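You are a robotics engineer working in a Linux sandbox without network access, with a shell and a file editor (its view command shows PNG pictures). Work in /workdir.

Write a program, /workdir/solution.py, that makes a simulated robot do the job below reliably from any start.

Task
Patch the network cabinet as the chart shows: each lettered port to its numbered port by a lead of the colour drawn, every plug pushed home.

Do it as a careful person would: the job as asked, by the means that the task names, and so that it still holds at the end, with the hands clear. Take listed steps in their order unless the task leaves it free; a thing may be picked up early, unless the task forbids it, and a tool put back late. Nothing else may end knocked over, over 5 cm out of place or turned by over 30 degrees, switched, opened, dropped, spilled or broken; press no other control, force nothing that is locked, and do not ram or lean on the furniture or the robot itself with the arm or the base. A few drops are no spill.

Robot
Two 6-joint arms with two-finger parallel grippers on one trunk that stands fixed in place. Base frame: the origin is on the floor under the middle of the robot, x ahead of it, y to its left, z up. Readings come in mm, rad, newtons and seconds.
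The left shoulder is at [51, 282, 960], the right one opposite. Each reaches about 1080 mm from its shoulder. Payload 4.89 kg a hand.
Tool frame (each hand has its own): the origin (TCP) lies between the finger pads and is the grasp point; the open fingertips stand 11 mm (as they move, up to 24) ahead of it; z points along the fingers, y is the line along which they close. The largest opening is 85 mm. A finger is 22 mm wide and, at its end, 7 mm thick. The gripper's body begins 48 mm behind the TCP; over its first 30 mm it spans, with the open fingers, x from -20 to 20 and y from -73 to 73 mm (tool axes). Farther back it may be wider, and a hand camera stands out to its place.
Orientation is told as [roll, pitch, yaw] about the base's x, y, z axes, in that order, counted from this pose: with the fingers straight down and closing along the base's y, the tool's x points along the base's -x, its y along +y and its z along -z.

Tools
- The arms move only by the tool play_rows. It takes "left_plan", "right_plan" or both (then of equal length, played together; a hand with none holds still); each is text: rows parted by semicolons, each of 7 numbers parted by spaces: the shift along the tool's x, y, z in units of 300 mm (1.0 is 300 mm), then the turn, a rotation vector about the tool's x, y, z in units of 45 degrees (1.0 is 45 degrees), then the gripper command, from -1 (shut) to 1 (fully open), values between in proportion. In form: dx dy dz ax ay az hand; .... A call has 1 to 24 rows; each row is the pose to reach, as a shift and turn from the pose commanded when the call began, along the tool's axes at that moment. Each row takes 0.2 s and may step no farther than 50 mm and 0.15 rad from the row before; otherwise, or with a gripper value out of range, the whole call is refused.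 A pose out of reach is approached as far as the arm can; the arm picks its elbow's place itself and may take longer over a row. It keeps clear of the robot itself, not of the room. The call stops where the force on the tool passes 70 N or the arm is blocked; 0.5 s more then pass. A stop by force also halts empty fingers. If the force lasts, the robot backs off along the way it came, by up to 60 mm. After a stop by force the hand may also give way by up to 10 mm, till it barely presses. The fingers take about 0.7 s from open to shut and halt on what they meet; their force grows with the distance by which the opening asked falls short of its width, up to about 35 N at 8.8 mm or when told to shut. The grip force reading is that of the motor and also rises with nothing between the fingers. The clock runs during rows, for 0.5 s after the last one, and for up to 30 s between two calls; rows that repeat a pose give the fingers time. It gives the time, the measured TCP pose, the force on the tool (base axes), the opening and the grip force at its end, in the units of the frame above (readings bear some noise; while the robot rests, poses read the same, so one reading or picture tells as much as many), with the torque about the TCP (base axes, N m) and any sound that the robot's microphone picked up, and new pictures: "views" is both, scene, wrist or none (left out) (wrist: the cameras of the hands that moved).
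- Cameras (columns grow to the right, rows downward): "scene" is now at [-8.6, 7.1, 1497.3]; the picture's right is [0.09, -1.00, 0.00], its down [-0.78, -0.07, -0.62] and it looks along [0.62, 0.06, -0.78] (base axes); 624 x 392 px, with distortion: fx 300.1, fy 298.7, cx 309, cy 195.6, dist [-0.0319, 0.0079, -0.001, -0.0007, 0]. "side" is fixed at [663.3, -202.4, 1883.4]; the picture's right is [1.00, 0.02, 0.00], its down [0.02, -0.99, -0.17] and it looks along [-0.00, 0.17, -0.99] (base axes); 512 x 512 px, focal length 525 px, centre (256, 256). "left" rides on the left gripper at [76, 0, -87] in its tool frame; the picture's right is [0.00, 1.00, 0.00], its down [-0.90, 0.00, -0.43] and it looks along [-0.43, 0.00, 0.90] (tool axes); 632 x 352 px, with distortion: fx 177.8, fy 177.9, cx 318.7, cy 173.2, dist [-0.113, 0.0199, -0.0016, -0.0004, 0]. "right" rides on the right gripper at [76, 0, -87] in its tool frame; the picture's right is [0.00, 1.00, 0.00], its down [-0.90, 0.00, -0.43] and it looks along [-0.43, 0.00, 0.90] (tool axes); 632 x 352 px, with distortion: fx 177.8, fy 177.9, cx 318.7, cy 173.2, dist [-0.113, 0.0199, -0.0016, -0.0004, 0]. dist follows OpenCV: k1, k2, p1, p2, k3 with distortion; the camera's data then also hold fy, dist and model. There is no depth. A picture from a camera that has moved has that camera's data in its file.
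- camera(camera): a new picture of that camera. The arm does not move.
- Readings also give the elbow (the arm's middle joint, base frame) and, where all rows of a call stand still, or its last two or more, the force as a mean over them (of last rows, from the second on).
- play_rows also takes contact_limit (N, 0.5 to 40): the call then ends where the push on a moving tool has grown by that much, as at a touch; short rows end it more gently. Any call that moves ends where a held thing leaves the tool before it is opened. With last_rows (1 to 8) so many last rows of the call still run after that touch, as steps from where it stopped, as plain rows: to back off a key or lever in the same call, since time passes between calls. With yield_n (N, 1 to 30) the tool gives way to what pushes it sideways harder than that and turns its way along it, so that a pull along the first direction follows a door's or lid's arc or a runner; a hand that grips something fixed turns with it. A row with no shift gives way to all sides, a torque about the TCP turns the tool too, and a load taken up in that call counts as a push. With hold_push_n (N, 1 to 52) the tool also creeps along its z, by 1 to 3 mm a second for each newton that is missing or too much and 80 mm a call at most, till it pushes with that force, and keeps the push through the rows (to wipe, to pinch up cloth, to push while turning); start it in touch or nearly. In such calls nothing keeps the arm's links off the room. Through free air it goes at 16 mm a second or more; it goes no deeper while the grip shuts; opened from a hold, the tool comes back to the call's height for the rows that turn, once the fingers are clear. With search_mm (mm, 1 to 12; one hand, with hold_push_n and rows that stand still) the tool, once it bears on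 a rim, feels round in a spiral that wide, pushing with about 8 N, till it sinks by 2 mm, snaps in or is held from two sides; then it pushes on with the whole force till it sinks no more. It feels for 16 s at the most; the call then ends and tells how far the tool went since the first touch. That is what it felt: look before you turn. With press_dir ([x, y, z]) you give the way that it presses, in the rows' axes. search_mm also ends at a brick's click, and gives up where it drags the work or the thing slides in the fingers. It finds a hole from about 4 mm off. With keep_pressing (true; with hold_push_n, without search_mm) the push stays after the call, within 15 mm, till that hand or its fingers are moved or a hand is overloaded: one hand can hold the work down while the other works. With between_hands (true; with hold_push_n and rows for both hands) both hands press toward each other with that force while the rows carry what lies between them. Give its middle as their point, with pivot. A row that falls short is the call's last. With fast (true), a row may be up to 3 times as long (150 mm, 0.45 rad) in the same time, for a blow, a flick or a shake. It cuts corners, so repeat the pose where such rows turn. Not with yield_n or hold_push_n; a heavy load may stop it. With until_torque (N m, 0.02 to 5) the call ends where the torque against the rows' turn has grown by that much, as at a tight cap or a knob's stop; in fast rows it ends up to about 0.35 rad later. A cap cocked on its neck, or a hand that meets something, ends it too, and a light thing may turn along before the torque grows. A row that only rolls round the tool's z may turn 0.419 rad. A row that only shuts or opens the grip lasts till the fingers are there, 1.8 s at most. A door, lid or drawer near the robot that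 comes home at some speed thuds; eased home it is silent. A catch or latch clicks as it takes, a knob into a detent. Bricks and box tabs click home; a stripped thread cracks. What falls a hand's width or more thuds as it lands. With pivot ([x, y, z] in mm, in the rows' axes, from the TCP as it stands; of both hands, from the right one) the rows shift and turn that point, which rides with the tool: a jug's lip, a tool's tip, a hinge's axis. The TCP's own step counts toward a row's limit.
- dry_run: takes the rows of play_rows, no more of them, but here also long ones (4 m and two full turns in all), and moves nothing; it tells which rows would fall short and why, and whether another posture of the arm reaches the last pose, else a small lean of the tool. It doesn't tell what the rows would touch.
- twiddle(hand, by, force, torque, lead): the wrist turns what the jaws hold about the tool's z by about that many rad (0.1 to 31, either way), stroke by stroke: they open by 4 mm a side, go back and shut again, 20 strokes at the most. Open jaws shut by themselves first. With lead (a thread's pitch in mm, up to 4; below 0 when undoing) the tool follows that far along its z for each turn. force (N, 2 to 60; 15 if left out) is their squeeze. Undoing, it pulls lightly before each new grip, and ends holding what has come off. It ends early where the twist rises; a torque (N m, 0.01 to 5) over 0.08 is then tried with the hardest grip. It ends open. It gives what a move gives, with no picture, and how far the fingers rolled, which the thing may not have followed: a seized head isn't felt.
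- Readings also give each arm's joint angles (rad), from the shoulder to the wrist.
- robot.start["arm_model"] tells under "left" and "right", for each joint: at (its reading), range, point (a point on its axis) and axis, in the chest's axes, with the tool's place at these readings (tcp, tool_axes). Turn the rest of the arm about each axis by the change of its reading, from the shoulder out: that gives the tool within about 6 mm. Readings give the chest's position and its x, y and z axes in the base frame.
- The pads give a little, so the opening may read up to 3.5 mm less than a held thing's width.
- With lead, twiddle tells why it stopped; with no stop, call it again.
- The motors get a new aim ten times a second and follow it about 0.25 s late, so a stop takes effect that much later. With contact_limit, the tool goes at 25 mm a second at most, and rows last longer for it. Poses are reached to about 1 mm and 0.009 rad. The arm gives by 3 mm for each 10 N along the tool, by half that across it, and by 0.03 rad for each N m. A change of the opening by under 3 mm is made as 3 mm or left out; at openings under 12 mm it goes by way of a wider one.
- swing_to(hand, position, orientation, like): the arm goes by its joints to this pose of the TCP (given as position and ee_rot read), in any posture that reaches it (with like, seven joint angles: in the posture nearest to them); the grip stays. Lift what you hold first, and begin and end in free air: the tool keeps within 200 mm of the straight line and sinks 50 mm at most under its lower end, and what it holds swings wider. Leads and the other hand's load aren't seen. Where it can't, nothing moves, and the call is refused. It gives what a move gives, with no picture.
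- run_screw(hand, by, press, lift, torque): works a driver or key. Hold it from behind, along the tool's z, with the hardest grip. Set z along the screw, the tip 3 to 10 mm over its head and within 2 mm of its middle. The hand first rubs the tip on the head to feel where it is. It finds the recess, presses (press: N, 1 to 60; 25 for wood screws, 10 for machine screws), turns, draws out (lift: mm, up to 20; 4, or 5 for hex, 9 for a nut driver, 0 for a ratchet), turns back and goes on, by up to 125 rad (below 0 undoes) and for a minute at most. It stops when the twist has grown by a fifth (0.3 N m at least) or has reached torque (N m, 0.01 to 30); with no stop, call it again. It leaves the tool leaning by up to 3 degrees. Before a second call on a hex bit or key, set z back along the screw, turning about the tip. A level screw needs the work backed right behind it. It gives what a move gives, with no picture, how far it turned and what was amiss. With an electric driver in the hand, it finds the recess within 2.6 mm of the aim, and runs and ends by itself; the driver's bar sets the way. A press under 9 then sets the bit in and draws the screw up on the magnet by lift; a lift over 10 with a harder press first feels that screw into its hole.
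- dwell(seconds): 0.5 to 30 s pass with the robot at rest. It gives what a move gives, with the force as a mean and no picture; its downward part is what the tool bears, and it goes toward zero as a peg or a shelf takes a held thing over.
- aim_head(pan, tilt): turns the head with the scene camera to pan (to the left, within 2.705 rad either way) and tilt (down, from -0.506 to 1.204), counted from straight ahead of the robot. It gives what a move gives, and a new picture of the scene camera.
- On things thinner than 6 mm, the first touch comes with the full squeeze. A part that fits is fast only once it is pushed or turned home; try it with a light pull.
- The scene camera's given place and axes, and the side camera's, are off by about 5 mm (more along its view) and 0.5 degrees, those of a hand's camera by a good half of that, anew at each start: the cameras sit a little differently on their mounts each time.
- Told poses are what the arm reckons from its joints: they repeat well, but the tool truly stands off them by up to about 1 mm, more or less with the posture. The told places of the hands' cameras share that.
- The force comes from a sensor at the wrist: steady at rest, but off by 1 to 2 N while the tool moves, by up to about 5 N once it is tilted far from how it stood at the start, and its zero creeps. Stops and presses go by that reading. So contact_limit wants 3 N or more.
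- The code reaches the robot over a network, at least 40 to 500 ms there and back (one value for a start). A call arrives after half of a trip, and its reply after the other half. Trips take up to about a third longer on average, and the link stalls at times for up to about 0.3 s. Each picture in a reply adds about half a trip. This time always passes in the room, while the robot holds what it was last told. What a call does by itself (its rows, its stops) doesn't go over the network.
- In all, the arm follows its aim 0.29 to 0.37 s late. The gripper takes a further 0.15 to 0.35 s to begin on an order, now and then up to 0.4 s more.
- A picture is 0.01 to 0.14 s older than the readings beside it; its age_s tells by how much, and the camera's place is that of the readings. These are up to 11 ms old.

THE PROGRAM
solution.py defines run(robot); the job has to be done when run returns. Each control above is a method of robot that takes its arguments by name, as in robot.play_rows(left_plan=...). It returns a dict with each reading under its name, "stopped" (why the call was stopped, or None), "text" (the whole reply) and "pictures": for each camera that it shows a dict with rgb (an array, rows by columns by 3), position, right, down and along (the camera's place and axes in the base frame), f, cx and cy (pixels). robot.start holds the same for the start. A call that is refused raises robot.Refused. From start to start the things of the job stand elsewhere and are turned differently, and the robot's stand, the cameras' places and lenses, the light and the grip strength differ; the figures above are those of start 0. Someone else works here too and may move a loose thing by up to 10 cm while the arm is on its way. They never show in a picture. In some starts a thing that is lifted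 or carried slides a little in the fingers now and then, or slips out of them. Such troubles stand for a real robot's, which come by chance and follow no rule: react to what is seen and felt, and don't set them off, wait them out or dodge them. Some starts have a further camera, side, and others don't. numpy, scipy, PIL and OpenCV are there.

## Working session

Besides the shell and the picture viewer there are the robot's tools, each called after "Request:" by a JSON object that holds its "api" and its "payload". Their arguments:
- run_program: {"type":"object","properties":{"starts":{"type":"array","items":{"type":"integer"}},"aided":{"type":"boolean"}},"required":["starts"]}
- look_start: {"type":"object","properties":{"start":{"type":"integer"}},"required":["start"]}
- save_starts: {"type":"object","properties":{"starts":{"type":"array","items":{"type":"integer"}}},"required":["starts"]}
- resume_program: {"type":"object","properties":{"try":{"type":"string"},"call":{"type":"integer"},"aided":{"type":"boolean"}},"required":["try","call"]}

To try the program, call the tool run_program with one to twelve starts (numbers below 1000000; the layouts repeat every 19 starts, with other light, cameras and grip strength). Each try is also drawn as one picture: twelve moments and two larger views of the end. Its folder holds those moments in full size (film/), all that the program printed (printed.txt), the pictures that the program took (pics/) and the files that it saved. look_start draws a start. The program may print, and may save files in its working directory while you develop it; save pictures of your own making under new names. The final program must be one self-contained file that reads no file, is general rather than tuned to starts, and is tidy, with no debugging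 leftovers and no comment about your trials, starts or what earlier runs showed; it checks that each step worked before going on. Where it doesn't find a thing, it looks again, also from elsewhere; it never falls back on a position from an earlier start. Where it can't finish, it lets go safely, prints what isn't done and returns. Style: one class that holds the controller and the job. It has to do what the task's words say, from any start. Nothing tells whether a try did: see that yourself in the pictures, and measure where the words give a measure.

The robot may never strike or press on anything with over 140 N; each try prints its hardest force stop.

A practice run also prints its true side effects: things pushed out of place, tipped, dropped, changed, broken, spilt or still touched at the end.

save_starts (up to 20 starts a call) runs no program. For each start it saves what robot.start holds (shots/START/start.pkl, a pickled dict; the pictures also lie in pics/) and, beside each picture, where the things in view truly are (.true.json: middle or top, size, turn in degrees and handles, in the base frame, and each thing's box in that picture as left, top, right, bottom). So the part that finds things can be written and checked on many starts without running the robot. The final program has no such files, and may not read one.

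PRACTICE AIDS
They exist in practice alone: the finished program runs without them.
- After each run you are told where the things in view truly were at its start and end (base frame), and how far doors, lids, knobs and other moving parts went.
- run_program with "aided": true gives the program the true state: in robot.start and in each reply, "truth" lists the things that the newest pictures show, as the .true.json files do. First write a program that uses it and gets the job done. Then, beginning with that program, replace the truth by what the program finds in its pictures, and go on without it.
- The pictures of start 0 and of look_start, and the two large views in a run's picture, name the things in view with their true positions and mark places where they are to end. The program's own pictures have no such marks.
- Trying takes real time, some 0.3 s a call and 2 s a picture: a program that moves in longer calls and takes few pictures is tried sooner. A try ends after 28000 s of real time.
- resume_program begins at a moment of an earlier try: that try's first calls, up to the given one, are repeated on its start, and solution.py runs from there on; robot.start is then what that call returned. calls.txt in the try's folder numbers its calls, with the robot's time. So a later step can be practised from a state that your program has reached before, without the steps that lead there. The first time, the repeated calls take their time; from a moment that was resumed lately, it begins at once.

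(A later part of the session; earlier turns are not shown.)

View /tmp/m.png

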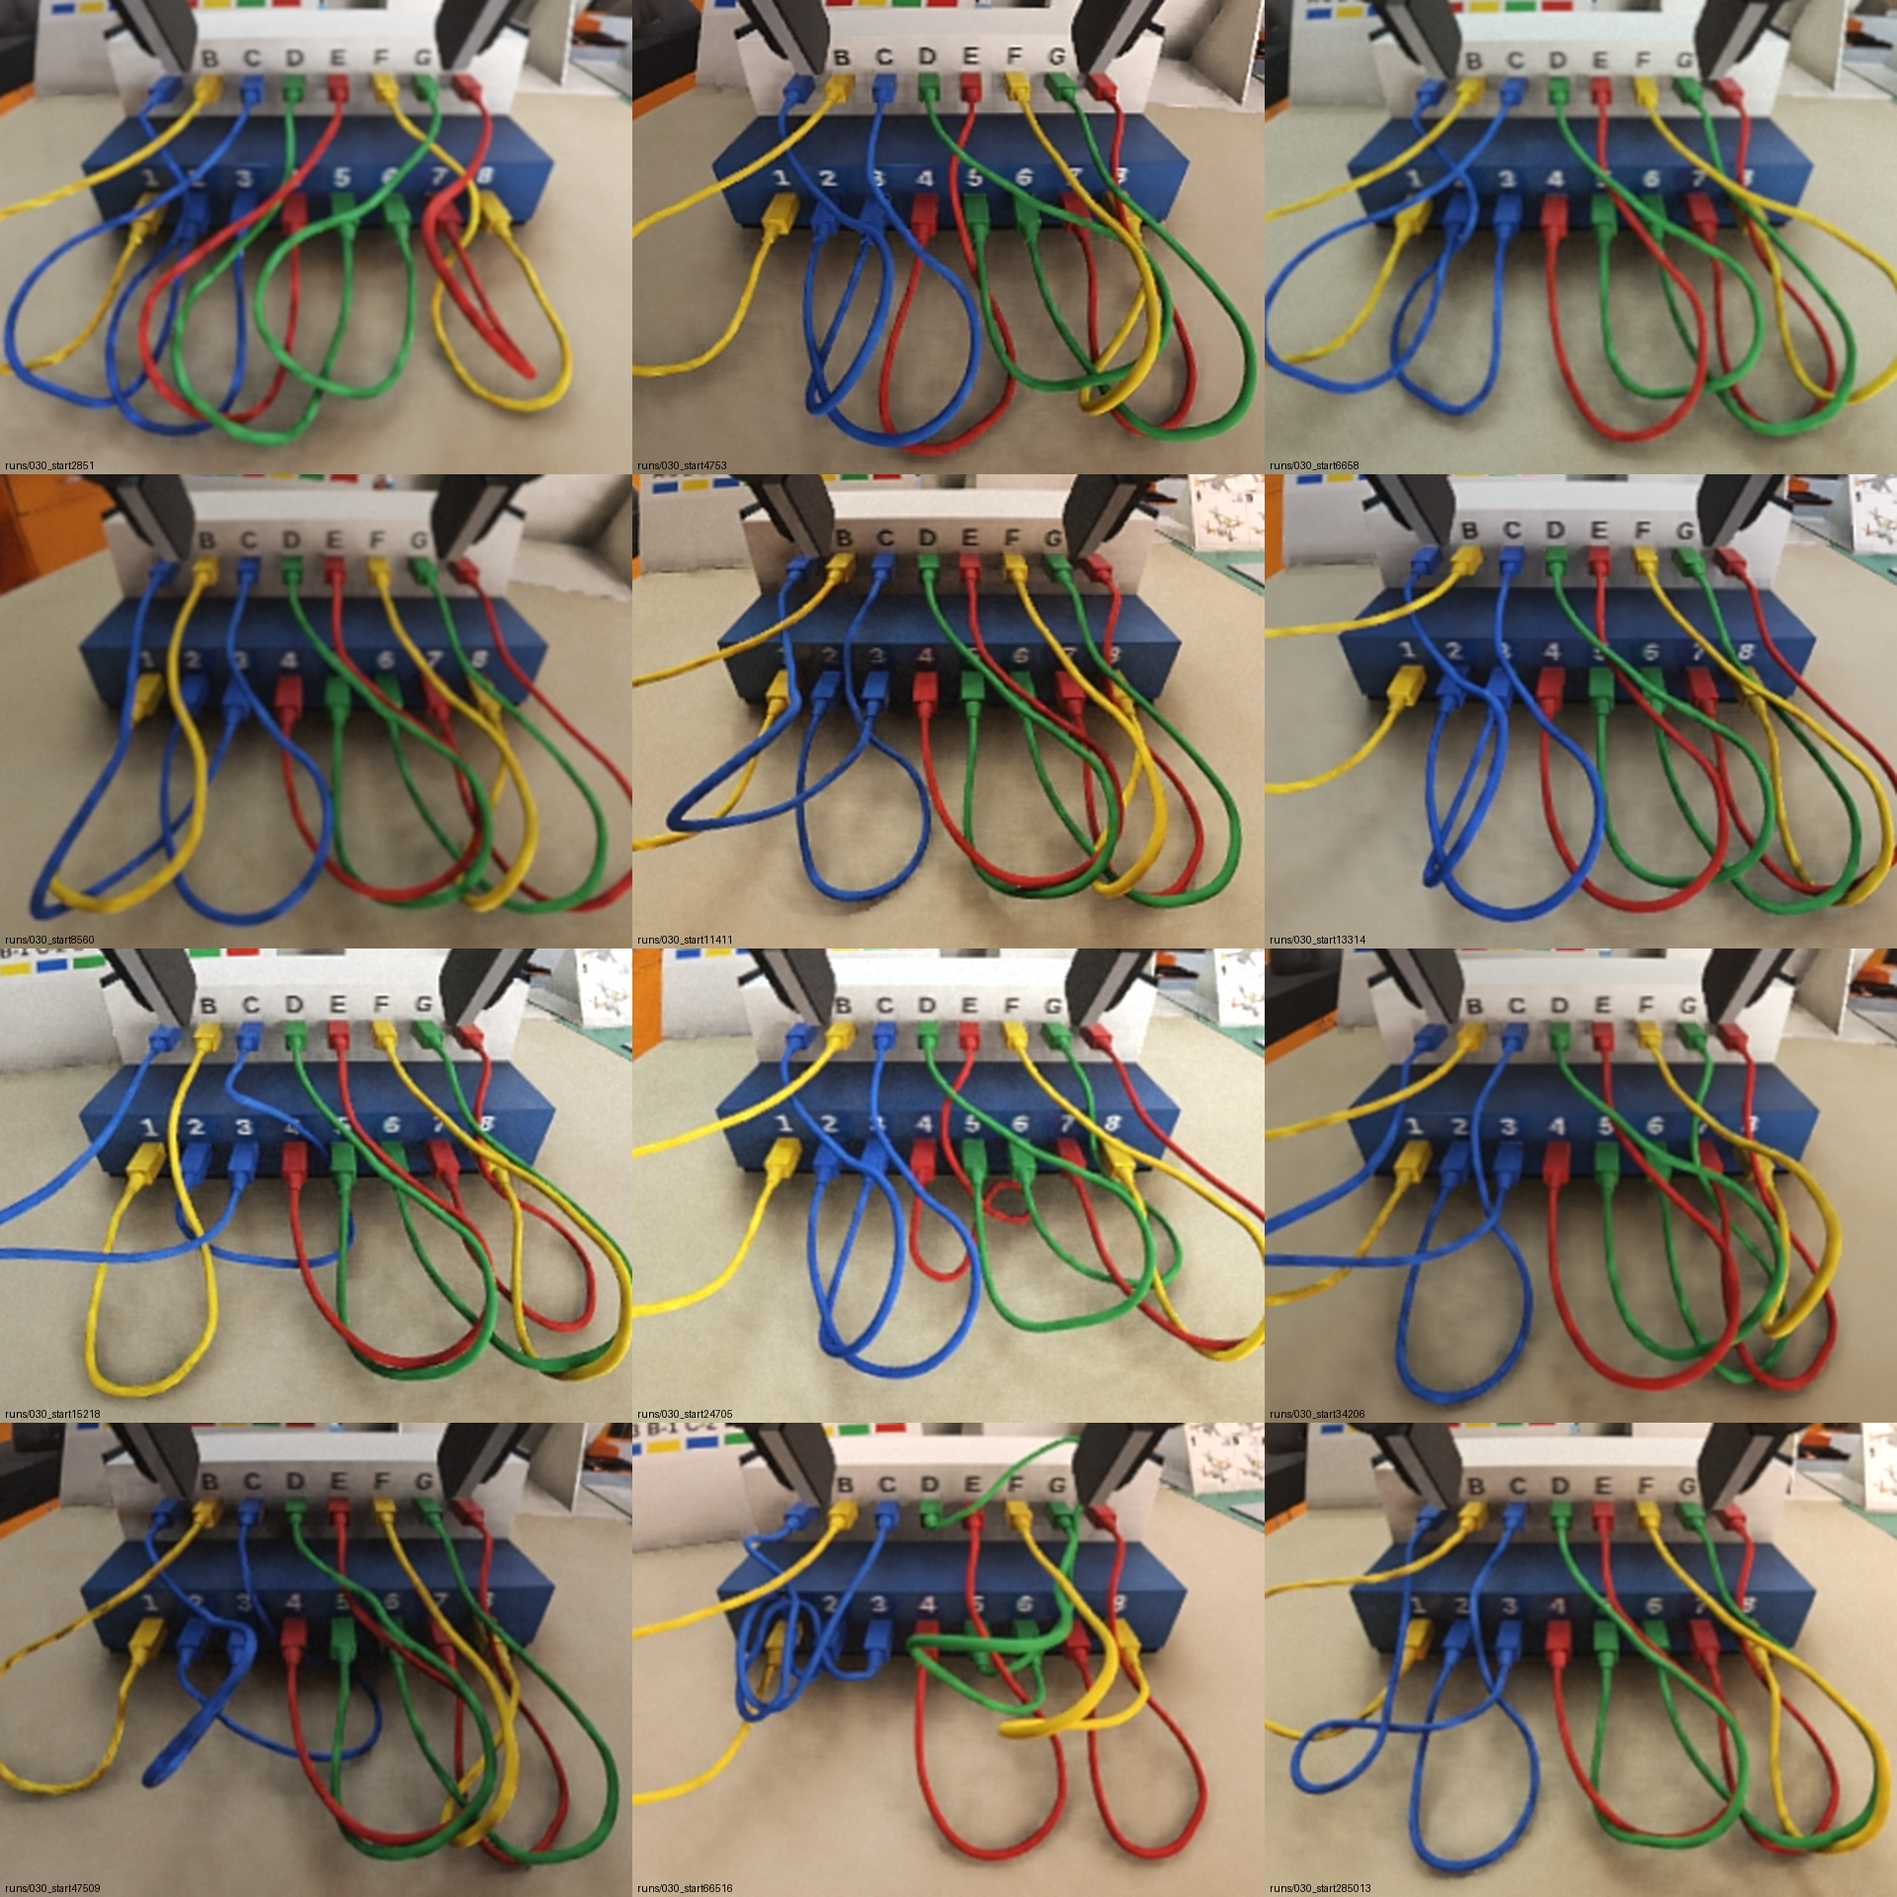

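View /tmp/c.png

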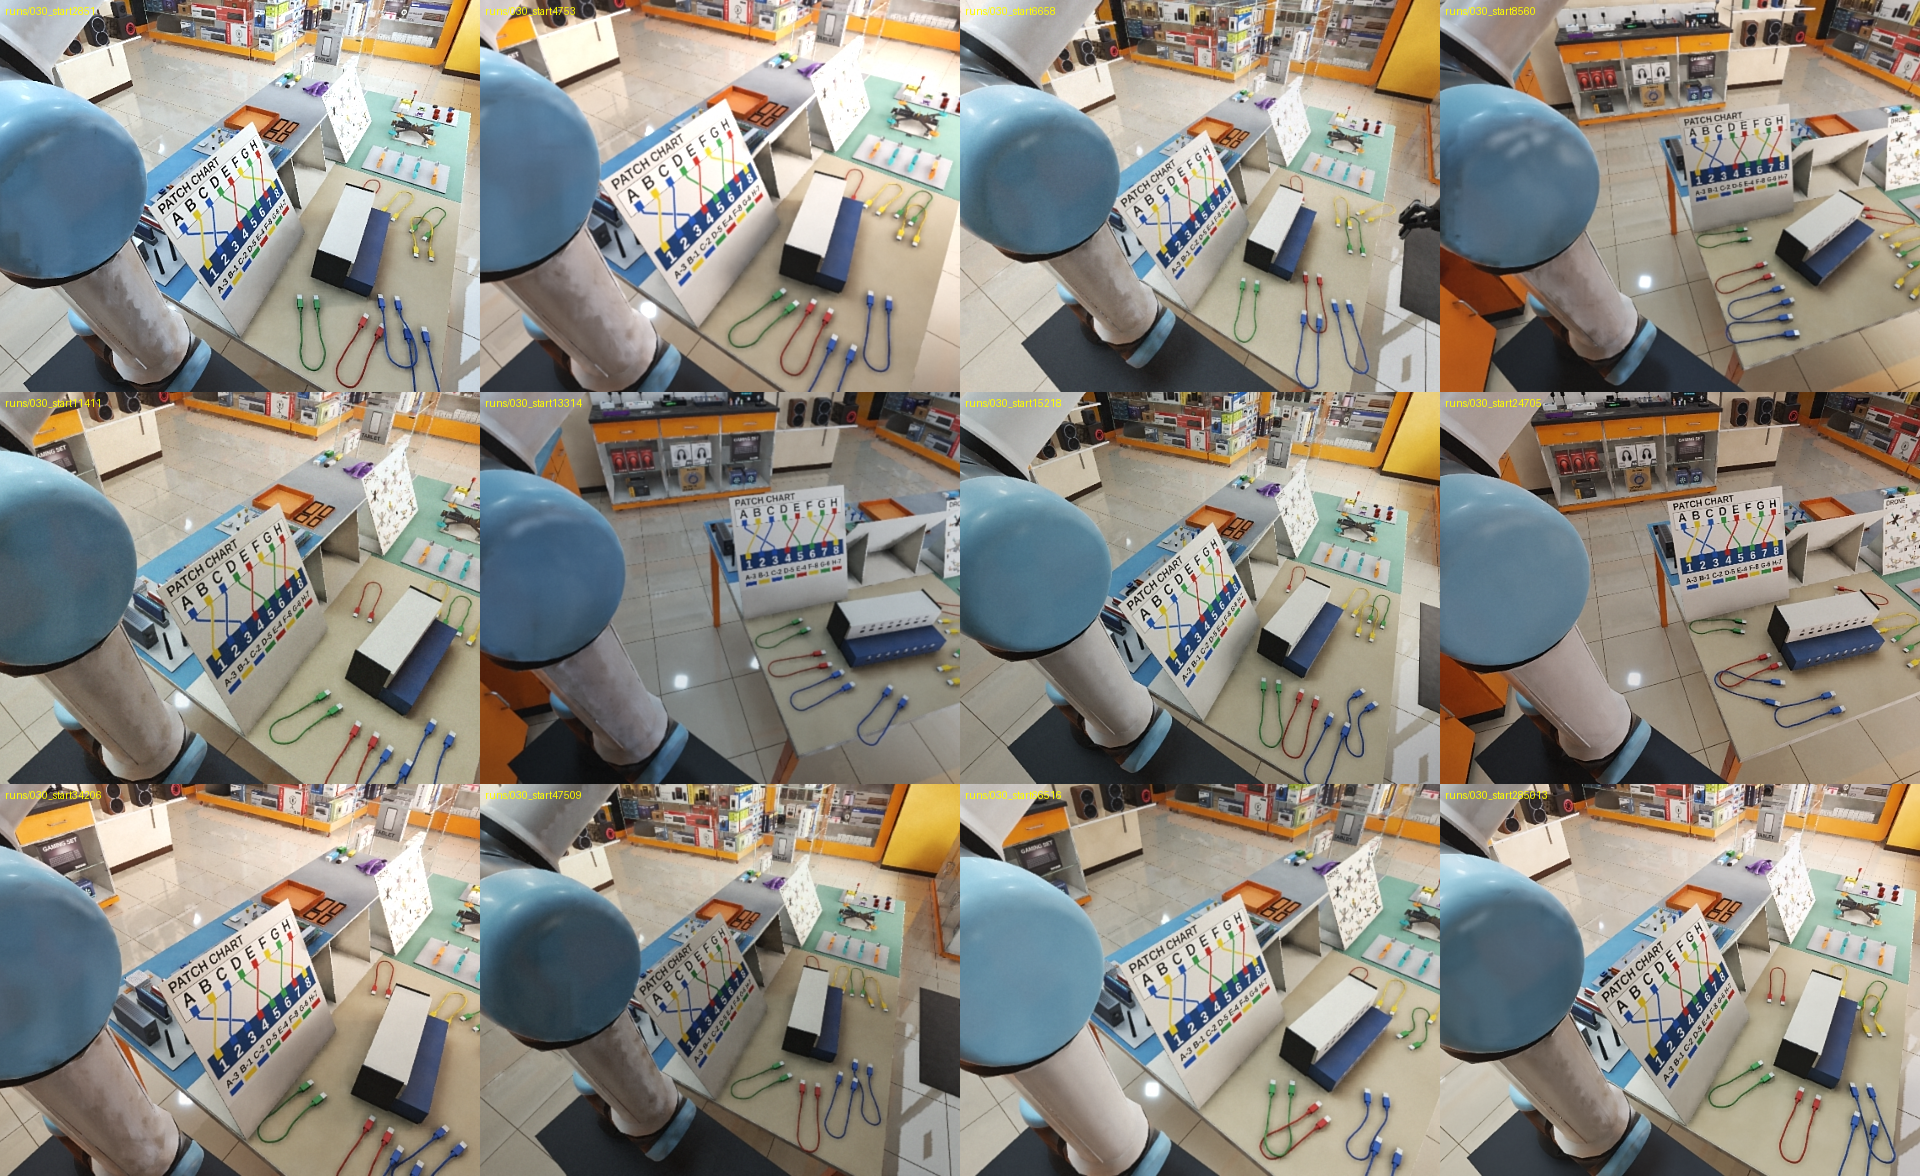

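```bash
cd /workdir && cat pairs.py endpics.py; ls; ls -d */030* 030* 2>/dev/null
```

```text
import sys,numpy as np
# per line: start, then upper x y, lower x y of blue, yellow, blue, green, red
CH={'b':{'A3','C2'},'y':{'B1','F8'},'g':{'D5','G6'},'r':{'E4','H7'}}
for l in sys.stdin:
    s,*v=l.split(); P=np.array(v,float).reshape(5,2,2); U,L=P[:,0],P[:,1]
    d=np.linalg.svd(np.vstack([U-U.mean(0),L-L.mean(0)]))[2][0]; d*=np.sign(d[0]); n=np.array([-d[1],d[0]])
    o=min(U[[0,2]]@d); names=['ABCDEFGH'[round((u@d-o)/30)]+str(round((w@d-o)/30)+1) for u,w in P]
    dep=np.r_[U@n-65,L@n]
    print(s,names,all(x in CH[c] for x,c in zip(names,'bybgr')),'depth spread %.1f'%np.ptp(dep))
import sys,glob
from PIL import Image,ImageDraw
run=sys.argv[1]
ds=sorted(glob.glob(f'runs/{run}_start*'),key=lambda d:int(d.split('start')[1]))
W=Image.new('RGB',(640*3,480*((len(ds)+2)//3))); C=Image.new('RGB',(480*4,392*((len(ds)+3)//4)))
num=lambda f:int(f.split('/')[-1].split('_')[0])
for i,d in enumerate(ds):
    f=sorted(glob.glob(d+'/pics/*_right.png'),key=num)[-2]
    im=Image.open(f).crop((158,0,478,240)).rotate(180).resize((640,480),Image.LANCZOS)
    ImageDraw.Draw(im).text((5,465),d,fill=(0,0,0)); W.paste(im,(640*(i%3),480*(i//3)))
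    f=sorted(glob.glob(d+'/pics/*_scene.png'),key=num)[1]
    im=Image.open(f).crop((60,0,540,392)); ImageDraw.Draw(im).text((5,5),d,fill=(255,255,0)); C.paste(im,(480*(i%4),392*(i//4)))
W.save('/tmp/m.png'); C.save('/tmp/c.png')
build.sh
c.sh
cabs.pkl
crop.py
dev.py
devsol.py
dl.py
ed.py
endpics.py
ev.sh
ex.py
far.pkl
final.py
final_v8.py
final_v9.py
fit.pkl
ins.py
layouts.pkl
lg.sh
lib0.py
mont.py
p5_trail.py.bak
pairs.py
pc.py
pics
pk.py
plugs.pkl
pm.py
prr.py
runs
scen_drag.py
scen_far.py
scen_hook.py
scen_pin.py
scen_torque.py
shots
sm.py
solution.py
src
src_009
src_010
src_013
src_019
src_020
src_022
src_029
src_030
src_v7pre
start0
t1.py
t10.py
t11.py
t12.py
t13.py
t14.py
t15.py
t16.py
t17.py
t17b.py
t18.py
t19.py
t2.py
t20.py
t21.py
t22.py
t23.py
t24.py
t25.py
t26.py
t27.py
t28.py
t29.py
t3.py
t30.py
t31.py
t32.py
t33.py
t34.py
t4.py
t5.py
t6.py
t7.py
t8.py
t9.py
top.py
tri.py
v
vis.py
runs/030_start11411
runs/030_start13314
runs/030_start15218
runs/030_start24705
runs/030_start285013
runs/030_start2851
runs/030_start34206
runs/030_start47509
runs/030_start4753
runs/030_start66516
runs/030_start6658
runs/030_start8560
```

```bash
cd /workdir && ls runs/030_start66516 && cat runs/030_start66516/printed.txt && for d in runs/030_*; do echo "== $d"; cat $d/printed.txt | sort | uniq -c; done; wc -l src/*
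```

```text
calls.txt
film
film.png
pics
printed.txt
solution.py
The hand caught on something as it rose.
The hand caught on something as it rose.
The hand caught on something as it rose.
The hand caught on something as it rose.
The hand caught on something as it rose.
The hand caught on something as it rose.
The hand caught on something as it rose.
The hand caught on something as it rose.
The hand caught on something as it rose.
The hand caught on something as it rose.
== runs/030_start11411
== runs/030_start13314
      1 A lead slipped out of the fingers.
== runs/030_start15218
      1 A lead slipped out of the fingers.
== runs/030_start24705
== runs/030_start285013
      1 A lead slipped out of the fingers.
      1 Something was heard to fall.
== runs/030_start2851
== runs/030_start34206
      1 A lead slipped out of the fingers.
      1 Something was heard to fall.
== runs/030_start47509
      1 Something was heard to fall.
== runs/030_start4753
      1 Something was heard to fall.
== runs/030_start66516
     10 The hand caught on something as it rose.
== runs/030_start6658
      1 Something was heard to fall.
== runs/030_start8560
   63 src/p0_head.py
  128 src/p1_geom.py
   67 src/p2_chart.py
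   47 src/p3_cab.py
   69 src/p4_ports.py
  190 src/p5_plugs.py
  145 src/p6_arm.py
   40 src/p7_plan.py
  776 src/p9_job.py
 1525 total
```

```bash
cd /workdir && sed -n 1,330p solution.py
```

```text
"""Patch a network cabinet as its chart shows.

The head camera reads the chart.  The right hand's camera finds the cabinet, its ports and the
leads, and the right hand plugs the leads in one by one, lower port first.  Lengths are in mm.
"""
from itertools import combinations, product, takewhile
from types import SimpleNamespace

import cv2
import numpy as np
from scipy import ndimage
from scipy.optimize import least_squares, linear_sum_assignment
from scipy.spatial import ConvexHull, KDTree
from scipy.spatial.transform import Rotation

COLOURS = ("red", "green", "blue", "yellow")
BLUE = COLOURS.index("blue")
TINT_RAMPS = ((0.22, 0.52), (0.12, 0.38), (0.08, 0.38), (0.30, 0.54))
LETTERS = "ABCDEFGH"
UP = np.array([0.0, 0.0, 1.0])
TOOL_DOWN = np.diag([-1.0, 1.0, -1.0])
USUAL_BENCH_HEIGHT = 745.0      # only seeds the search; the bench is then measured

# The cabinet's frame: origin on the bench under the middle of the lower face, x into the
# cabinet, y along the rows toward port 1, z up.  Ports 0-7 are numbered, 8-15 lettered.
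PITCH = 30.0
PORTS = np.array([[back, (3.5 - column) * PITCH, height]
                  for back, height in ((0.0, 35.0), (65.0, 90.0)) for column in range(8)])
SWITCH_BOX = np.array([[0.0, -150.0, 0.0], [65.0, 150.0, 63.0]])
PANEL_BOX = np.array([[65.0, -155.0, 0.0], [160.0, 155.0, 123.0]])

# A plug's frame: origin in the middle of its coloured boot, x toward its pale nose, z up.
BOOT = np.array([[-12.0, -6.5, -5.6], [12.0, 6.5, 5.6]])
NOSE = np.array([[12.0, -5.9, -4.0], [25.0, 5.9, 4.0]])
RELIEF = np.array([[x, r * np.cos(a), r * np.sin(a)] for x, r in ((-12, 4.8), (-26, 2.2))
                   for a in np.arange(8) * np.pi / 4])
PLUG_BOX = np.array([[-18.0, -7.0, -6.0], [25.0, 7.0, 6.0]])
LEG = np.arange(-115, -30, 5)       # the straight stretch of cable behind it

# The right arm.  Its hand stands off the plane of its upper arm and forearm by the wrist's offset.
ARM_BASE = np.array([60.0, -420.0, 960.0])
UPPER_ARM, FOREARM, WRIST_OFFSET, WRIST_LENGTH, HAND_LENGTH = 425.0, 392.0, 134.0, 100.0, 242.0
WRIST_RADIUS, BODY_RADIUS = 54.0, 51.0
MAX_TWIST = 3.0
LEFT_REST = np.array([630.0, 290.0, 1640.0])        # the left hand waits here, over all the work

# The hand in the tool's frame.  The jaws are given as (depth, half thickness, half width).
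FINGERTIP = 24.0
CAMERA_SEAT = np.array([76.0, 0.0, -87.0])
JAW_SHAPE = np.array([(-80, 20, 67), (-48, 20, 55), (-30, 15, 46), (-12, 11, 31), (5, 11, 23), (22, 11, 19)])
GRIP_PLACES = (-4, 6, -14, 19, -22, -46, -64, -85)      # along a plug; the first suits a port
SNUG, WIDE = 21.0, 85.0         # the fingers' openings round a plug and for looking

CARRY_HEIGHT = 420.0            # a lead that is held this high hangs clear of everything
LAYING_PATH = ((65, 0, CARRY_HEIGHT), (65, 0, 340), (50, 0, 290), (0, 0, 180), (0, 0, 60))
ENOUGH_ROOM = 15.0              # round a lead that is laid aside
STAND_OFF = (47.0, 0.0, 0.0)    # from a held plug's boot to its port, at the last look
HOME_DEPTH = 13.5               # how deep a plug's tip goes into a port
SURVEY_SPOTS = ((-90, 270), (120, 270), (-100, 0), (-90, -230), (130, -210), (230, -120),
                (200, 100), (20, 380), (-200, 150), (-200, -130), (20, -350))

# Where the chart's lines bend, from the letters' patches (0) to the legend's swatches (1).
LINE_TOP, LINE_FOOT = 0.085, 0.455


# ---------------------------------------------------------------- geometry and pictures

def turn(axis, angle):
    return Rotation.from_euler(axis, angle).as_matrix()


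def wrap(angle):
    return (angle + np.pi) % (2 * np.pi) - np.pi


def heading_of(vector):
    return np.arctan2(vector[1], vector[0])


def ramp(value, low, high):
    return np.clip((value - low) / (high - low), 0.0, 1.0)


def without(things, unwanted):
    return [thing for thing in things if all(thing is not other for other in unwanted)]


def grid(xs, ys, zs):
    return np.array(np.meshgrid(xs, ys, zs, indexing="ij"), float).reshape(3, -1).T


def corners(box):
    return grid(*box.T)


def in_base(frame, points):
    """Points of a frame (origin, axes) in the base frame."""
    return frame[0] + np.asarray(points, float) @ frame[1].T


def in_frame(frame, points):
    return (np.asarray(points, float) - frame[0]) @ frame[1]


def nudged(pose, change):
    """A pose shifted along, and then turned about, its own axes."""
    change = np.r_[change, np.zeros(3)]
    return in_base(pose, change[:3]), pose[1] @ cv2.Rodrigues(change[3:6])[0]


def angle_between(one, other):
    return np.linalg.norm(cv2.Rodrigues(one[1].T @ other[1])[0])


def raised(pose, height):
    return pose[0] + height * UP, pose[1]


def backed_off(pose, distance):
    """A tool pose drawn back along the fingers till they are clear of a plug, and then raised."""
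    return raised(nudged(pose, [0, 0, -15]), distance - 15)


def tool_axes(heading, lean=0.0, roll=0.0):
    """Fingers down, the camera looking along the heading, fingertips leaning that way and left."""
    return turn("ZXY", np.stack([heading, roll, -lean], -1)) @ TOOL_DOWN


def make_view(picture, mount=np.zeros(6)):
    """A picture with its camera model and soft colour masks; mount corrects the camera's seat."""
    u, _, vt = np.linalg.svd(np.array([picture[k] for k in ("right", "down", "along")], float))
    rgb = np.asarray(picture["rgb"], np.float32)
    r, g, b = np.moveaxis(rgb, 2, 0)
    level = rgb.max(2) + 10
    tints = np.array([r - np.maximum(g, b) - 0.5 * np.maximum(g - b, 0), g - np.maximum(r, b),
                      b - np.maximum(r, g), np.minimum(r, g) - b]) / level
    masks = np.array([ramp(tint, *limits) for tint, limits in zip(tints, TINT_RAMPS)])
    white = rgb.min(2)
    pale = ramp(white / (cv2.medianBlur(white.astype(np.uint8), 45) + 5.0), 1.03, 1.25)
    view = SimpleNamespace(
        told=(np.array(picture["position"], float), u @ vt), rgb=rgb, tints=tints, masks=masks, pale=pale,
        K=np.array([[picture["f"], 0, picture["cx"]],
                    [0, picture.get("fy", picture["f"]), picture["cy"]], [0, 0, 1.0]]),
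        dist=np.array(picture.get("dist", np.zeros(5)), float))
    return seated(view, mount)


def seated(view, mount):
    """The view with its camera shifted and turned by mount, in the camera's own axes."""
    position, axes = view.told
    view.position = position + mount[:3] @ axes
    view.axes = Rotation.from_rotvec(mount[3:]).as_matrix() @ axes
    return view


def project(view, points):
    local = (np.asarray(points, float) - view.position) @ view.axes.T
    depth = np.maximum(local[..., 2], 1e-3)
    x, y = np.clip(local[..., 0] / depth, -4, 4), np.clip(local[..., 1] / depth, -4, 4)
    k1, k2, p1, p2, k3 = view.dist
    r2 = x * x + y * y
    gain = np.maximum(1 + r2 * (k1 + r2 * (k2 + r2 * k3)), 0.5)
    column = x * gain + 2 * p1 * x * y + p2 * (r2 + 2 * x * x)
    row = y * gain + p1 * (r2 + 2 * y * y) + 2 * p2 * x * y
    return np.stack([column, row], -1) * np.diag(view.K)[:2] + view.K[:2, 2]


def on_level(view, pixels, height):
    """Where the rays through the pixels meet a horizontal plane."""
    if not len(pixels):
        return np.empty((0, 3))
    flat = cv2.undistortPointsIter(np.asarray(pixels, float).reshape(-1, 1, 2), view.K, view.dist,
                                   None, None, (cv2.TERM_CRITERIA_COUNT, 30, 0)).reshape(-1, 2)
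    rays = np.c_[flat, np.ones(len(flat))] @ view.axes
    return view.position + rays * ((height - view.position[2]) / np.minimum(rays[:, 2:], -1e-3))


def sample(image, pixels, outside=0.0):
    return ndimage.map_coordinates(image, [pixels[..., 1], pixels[..., 0]], order=1, cval=outside)


def peaks(image, size, least):
    """Pixels (column, row) of the local maxima, the highest first."""
    rows, columns = np.nonzero((image >= ndimage.maximum_filter(image, size)) & (image > least))
    order = np.argsort(-image[rows, columns])
    return np.c_[columns, rows][order].astype(float)


def placed(points, origins, headings):
    """The points of a level model at each origin and heading: origins x headings x points x 3."""
    return origins[:, None, None] + np.einsum("hij,pj->hpi", turn("z", headings[:, None]), points)


# ---------------------------------------------------------------- the chart

def rows_of_eight(view):
    """Level, evenly spaced rows of eight colour patches, as (colours, end points)."""
    masks = [ramp(cv2.morphologyEx(np.maximum(tint, 0), cv2.MORPH_TOPHAT, np.ones((19, 19))), 0.05, 0.25)
             for tint in view.tints]
    smooth, thick = ([cv2.GaussianBlur(mask, (0, 0), blur) for mask in masks] for blur in (1.5, 2.6))
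    pixels = np.vstack([peaks(np.where(s > 0.5, t, 0), 7, 0.25)[:120] for s, t in zip(smooth, thick)])
    spots = on_level(view, pixels, view.position[2] - 500)
    first, last = np.triu_indices(len(spots), 1)
    span = np.linalg.norm(pixels[first] - pixels[last], axis=1)
    first, last = (index[(span > 60) & (span < 400)] for index in (first, last))
    steps = np.linspace(0, 7, 15)[:, None] / 7
    along = project(view, spots[first, None] * (1 - steps) + spots[last, None] * steps)
    strength = np.array([sample(mask, along) for mask in smooth])
    patches, gaps = strength.max(0)[:, ::2], strength.max(0)[:, 1::2]
    colours = strength.argmax(0)[:, ::2]
    score = patches.mean(1) + patches.min(1) - 0.5 * gaps.mean(1)
    varied = (np.diff(colours) != 0).sum(1) >= 3
    return [(colours[i], spots[[first[i], last[i]]]) for i in np.argsort(-score)
            if varied[i] and patches[i].min() > 0.3][:40]


def follow_lines(view, top, legend, colours):
    """The numbered port that each letter's line runs to, and how clearly the worst line shows."""
    flat = [(point - view.position)[:2] for point in (*top, *legend)]
    to_level = cv2.getPerspectiveTransform(np.float32([[0, 0], [7, 0], [0, 1], [7, 1]]),
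                                           np.float32(flat))
    steps = np.linspace(0.05, 0.95, 24)[:, None]
    cover = np.zeros((8, 8))
    for letter, colour in enumerate(colours):
        across = letter + (np.arange(8)[:, None, None] - letter) * steps + np.linspace(-0.15, 0.15, 7)
        down = np.broadcast_to(LINE_TOP + (LINE_FOOT - LINE_TOP) * steps, across.shape)
        level = cv2.perspectiveTransform(np.c_[across.ravel(), down.ravel()][None], to_level)[0]
        pixels = project(view, view.position + np.c_[level, np.full(len(level), -500.0)])
        tint = sample(view.tints[colour], pixels).reshape(across.shape)
        cover[letter] = ramp(tint.max(2) - np.median(tint), 0.03, 0.10).mean(1)
    letters, numbers = linear_sum_assignment(-cover)
    return numbers, cover[letters, numbers].min()


def read_chart(view):
    """The chart's (letter, number, colour) triples, counted from 0, or None if it isn't clear.

    The patches under the letters and the legend's swatches show the same colours in the same
    order; together they frame the lines.
    """
    best, clearest = None, 0.5
    for (colours, one), (other_colours, other) in combinations(rows_of_eight(view), 2):
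        if np.dot(one[1] - one[0], other[1] - other[0]) < 0:
            other, other_colours = other[::-1], other_colours[::-1]
        along, other_along = one[1] - one[0], other[1] - other[0]
        apart = np.cross(along, other[0] - one[0])[2] / (along @ along)
        if (np.any(colours != other_colours) or abs(apart) < 0.2
                or abs(wrap(heading_of(along) - heading_of(other_along))) > 0.1):
            continue
        top, legend = one, other
        if along @ along < other_along @ other_along:
            top, legend, apart = other, one, -apart
        if apart > 0:
            top, legend, colours = top[::-1], legend[::-1], colours[::-1]
        numbers, clarity = follow_lines(view, top, legend, colours)
        if clarity > clearest:
            best, clearest = list(zip(range(8), numbers.tolist(), colours.tolist())), clarity
    return best


# ---------------------------------------------------------------- the cabinet

def find_cabinet(views, bench):
    """Rough (origin, heading) of the cabinet: a long blue top next to a higher white one."""
    across = np.linspace(-135, 135, 10)
    blue_top = grid([10, 30, 48], across, [SWITCH_BOX[1, 2]])
    white_top = grid([78, 112, 146], across, [PANEL_BOX[1, 2]])
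    around = np.vstack([grid([-70], across[::2], [0]), grid([10, 30, 48], [-185, 185], [63]),
                        grid([80, 112, 146], [-180, 180], [123])])

    def score(origins, headings):
        total, seen = 0.0, 0.0
        for view in views:
            blue = cv2.GaussianBlur(ramp(view.masks[BLUE], 0.1, 0.5), (0, 0), 1.0)
            high, low = view.rgb.max(2), view.rgb.min(2)
            white = ramp(low / (high + 1), 0.7, 0.85) * ramp(high, 80, 130)
            black = ramp(high, 70, 50) * (1 - blue)
            parts = []
            for image, points in ((blue, blue_top), (white, white_top), (blue, around)):
                pixels = project(view, placed(points - [30, 0, 63], origins, headings))
                weight = 1 - sample(black, pixels, 1.0)
                parts.append(((sample(image, pixels) * weight).sum(-1), weight.sum(-1)))
            total, seen = total + np.array(parts)[:, 0], seen + np.array(parts)[:, 1]
        blue, white, spill = total / (seen + 3)
        return blue * white - spill

    rows, columns = np.nonzero(cv2.blur(views[0].masks[BLUE], (5, 5)) > 0.4)
    middles = on_level(views[0], np.c_[columns, rows], bench + SWITCH_BOX[1, 2])
    middles = middles[(np.linalg.norm(middles[:, :2] - [700, 0], axis=1) < 500)]
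    if not len(middles):
        return None
    middles = np.unique(np.round(middles / [15, 15, 1]), axis=0) * [15, 15, 1]
    headings = np.radians(np.arange(0, 360, 8.0))
    for _ in range(2):
        scores = score(middles, headings)
        i, j = np.unravel_index(scores.argmax(), scores.shape)
        good = scores[i, j] > 0.4
        weights = np.maximum(scores - scores[i, j] + 0.04, 0)
        middle, heading = middles[i], headings[j]
        if len(headings) < 20:
            middle = weights.sum(1) @ middles / weights.sum()
            heading = weights.sum(0) @ headings / weights.sum()
        middles = middle + grid(np.arange(-24, 25, 4), np.arange(-24, 25, 4), [0])
        headings = heading + np.radians(np.arange(-8, 9, 2.0))
    return (middle - turn("z", heading) @ [30, 0, 63], wrap(heading)) if good else None


def spot_ports(view, cabinet, ports, reach):
    """Those of the open ports that show within reach of their places, as {port: pixel}."""
    along, up = np.arange(-12, 12.1, 0.5), np.arange(-9, 9.1, 0.5)
    throat = -np.outer(ramp(abs(along), 7.4, 5.4), ramp(abs(up), 5.6, 3.6)).astype(np.float32)
    shifts = np.arange(-reach, reach + 0.1, 0.5)
    patch = grid([0], np.arange(-12 - reach, 12.1 + reach, 0.5), np.arange(-9 - reach, 9.1 + reach, 0.5))
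    found = {}
    for row in filter(None, ([port for port in ports if port // 8 == tier] for tier in (0, 1))):
        patches = sample(view.rgb[..., 2], project(view, in_base(cabinet, PORTS[row, None] + patch)))
        matches = np.array([cv2.matchTemplate(p.reshape(len(along) + len(shifts) - 1, -1), throat,
                                              cv2.TM_CCOEFF_NORMED) for p in patches])
        together = ndimage.maximum_filter(ramp(matches, 0.5, 0.8), (1, 7, 7)).sum(0)
        common = np.unravel_index(cv2.blur(together, (7, 7)).argmax(), together.shape)
        near = np.hypot(*(np.indices(together.shape) - np.reshape(common, (2, 1, 1)))) < 9
        for port, match in zip(row, matches):
            i, j = np.unravel_index((match * near).argmax(), match.shape)
            if match[i, j] > 0.75 and 0 < min(i, j) and max(i, j) < len(shifts) - 1:
                fine = [(c - a) / (4 * (2 * b - a - c) + 1e-6)
                        for a, b, c in (match[i - 1:i + 2, j], match[i, j - 1:j + 2])]
                spot = PORTS[port] + [0, shifts[i] + fine[0], shifts[j] + fine[1]]
                found[port] = project(view, in_base(cabinet, spot))
    return found
```

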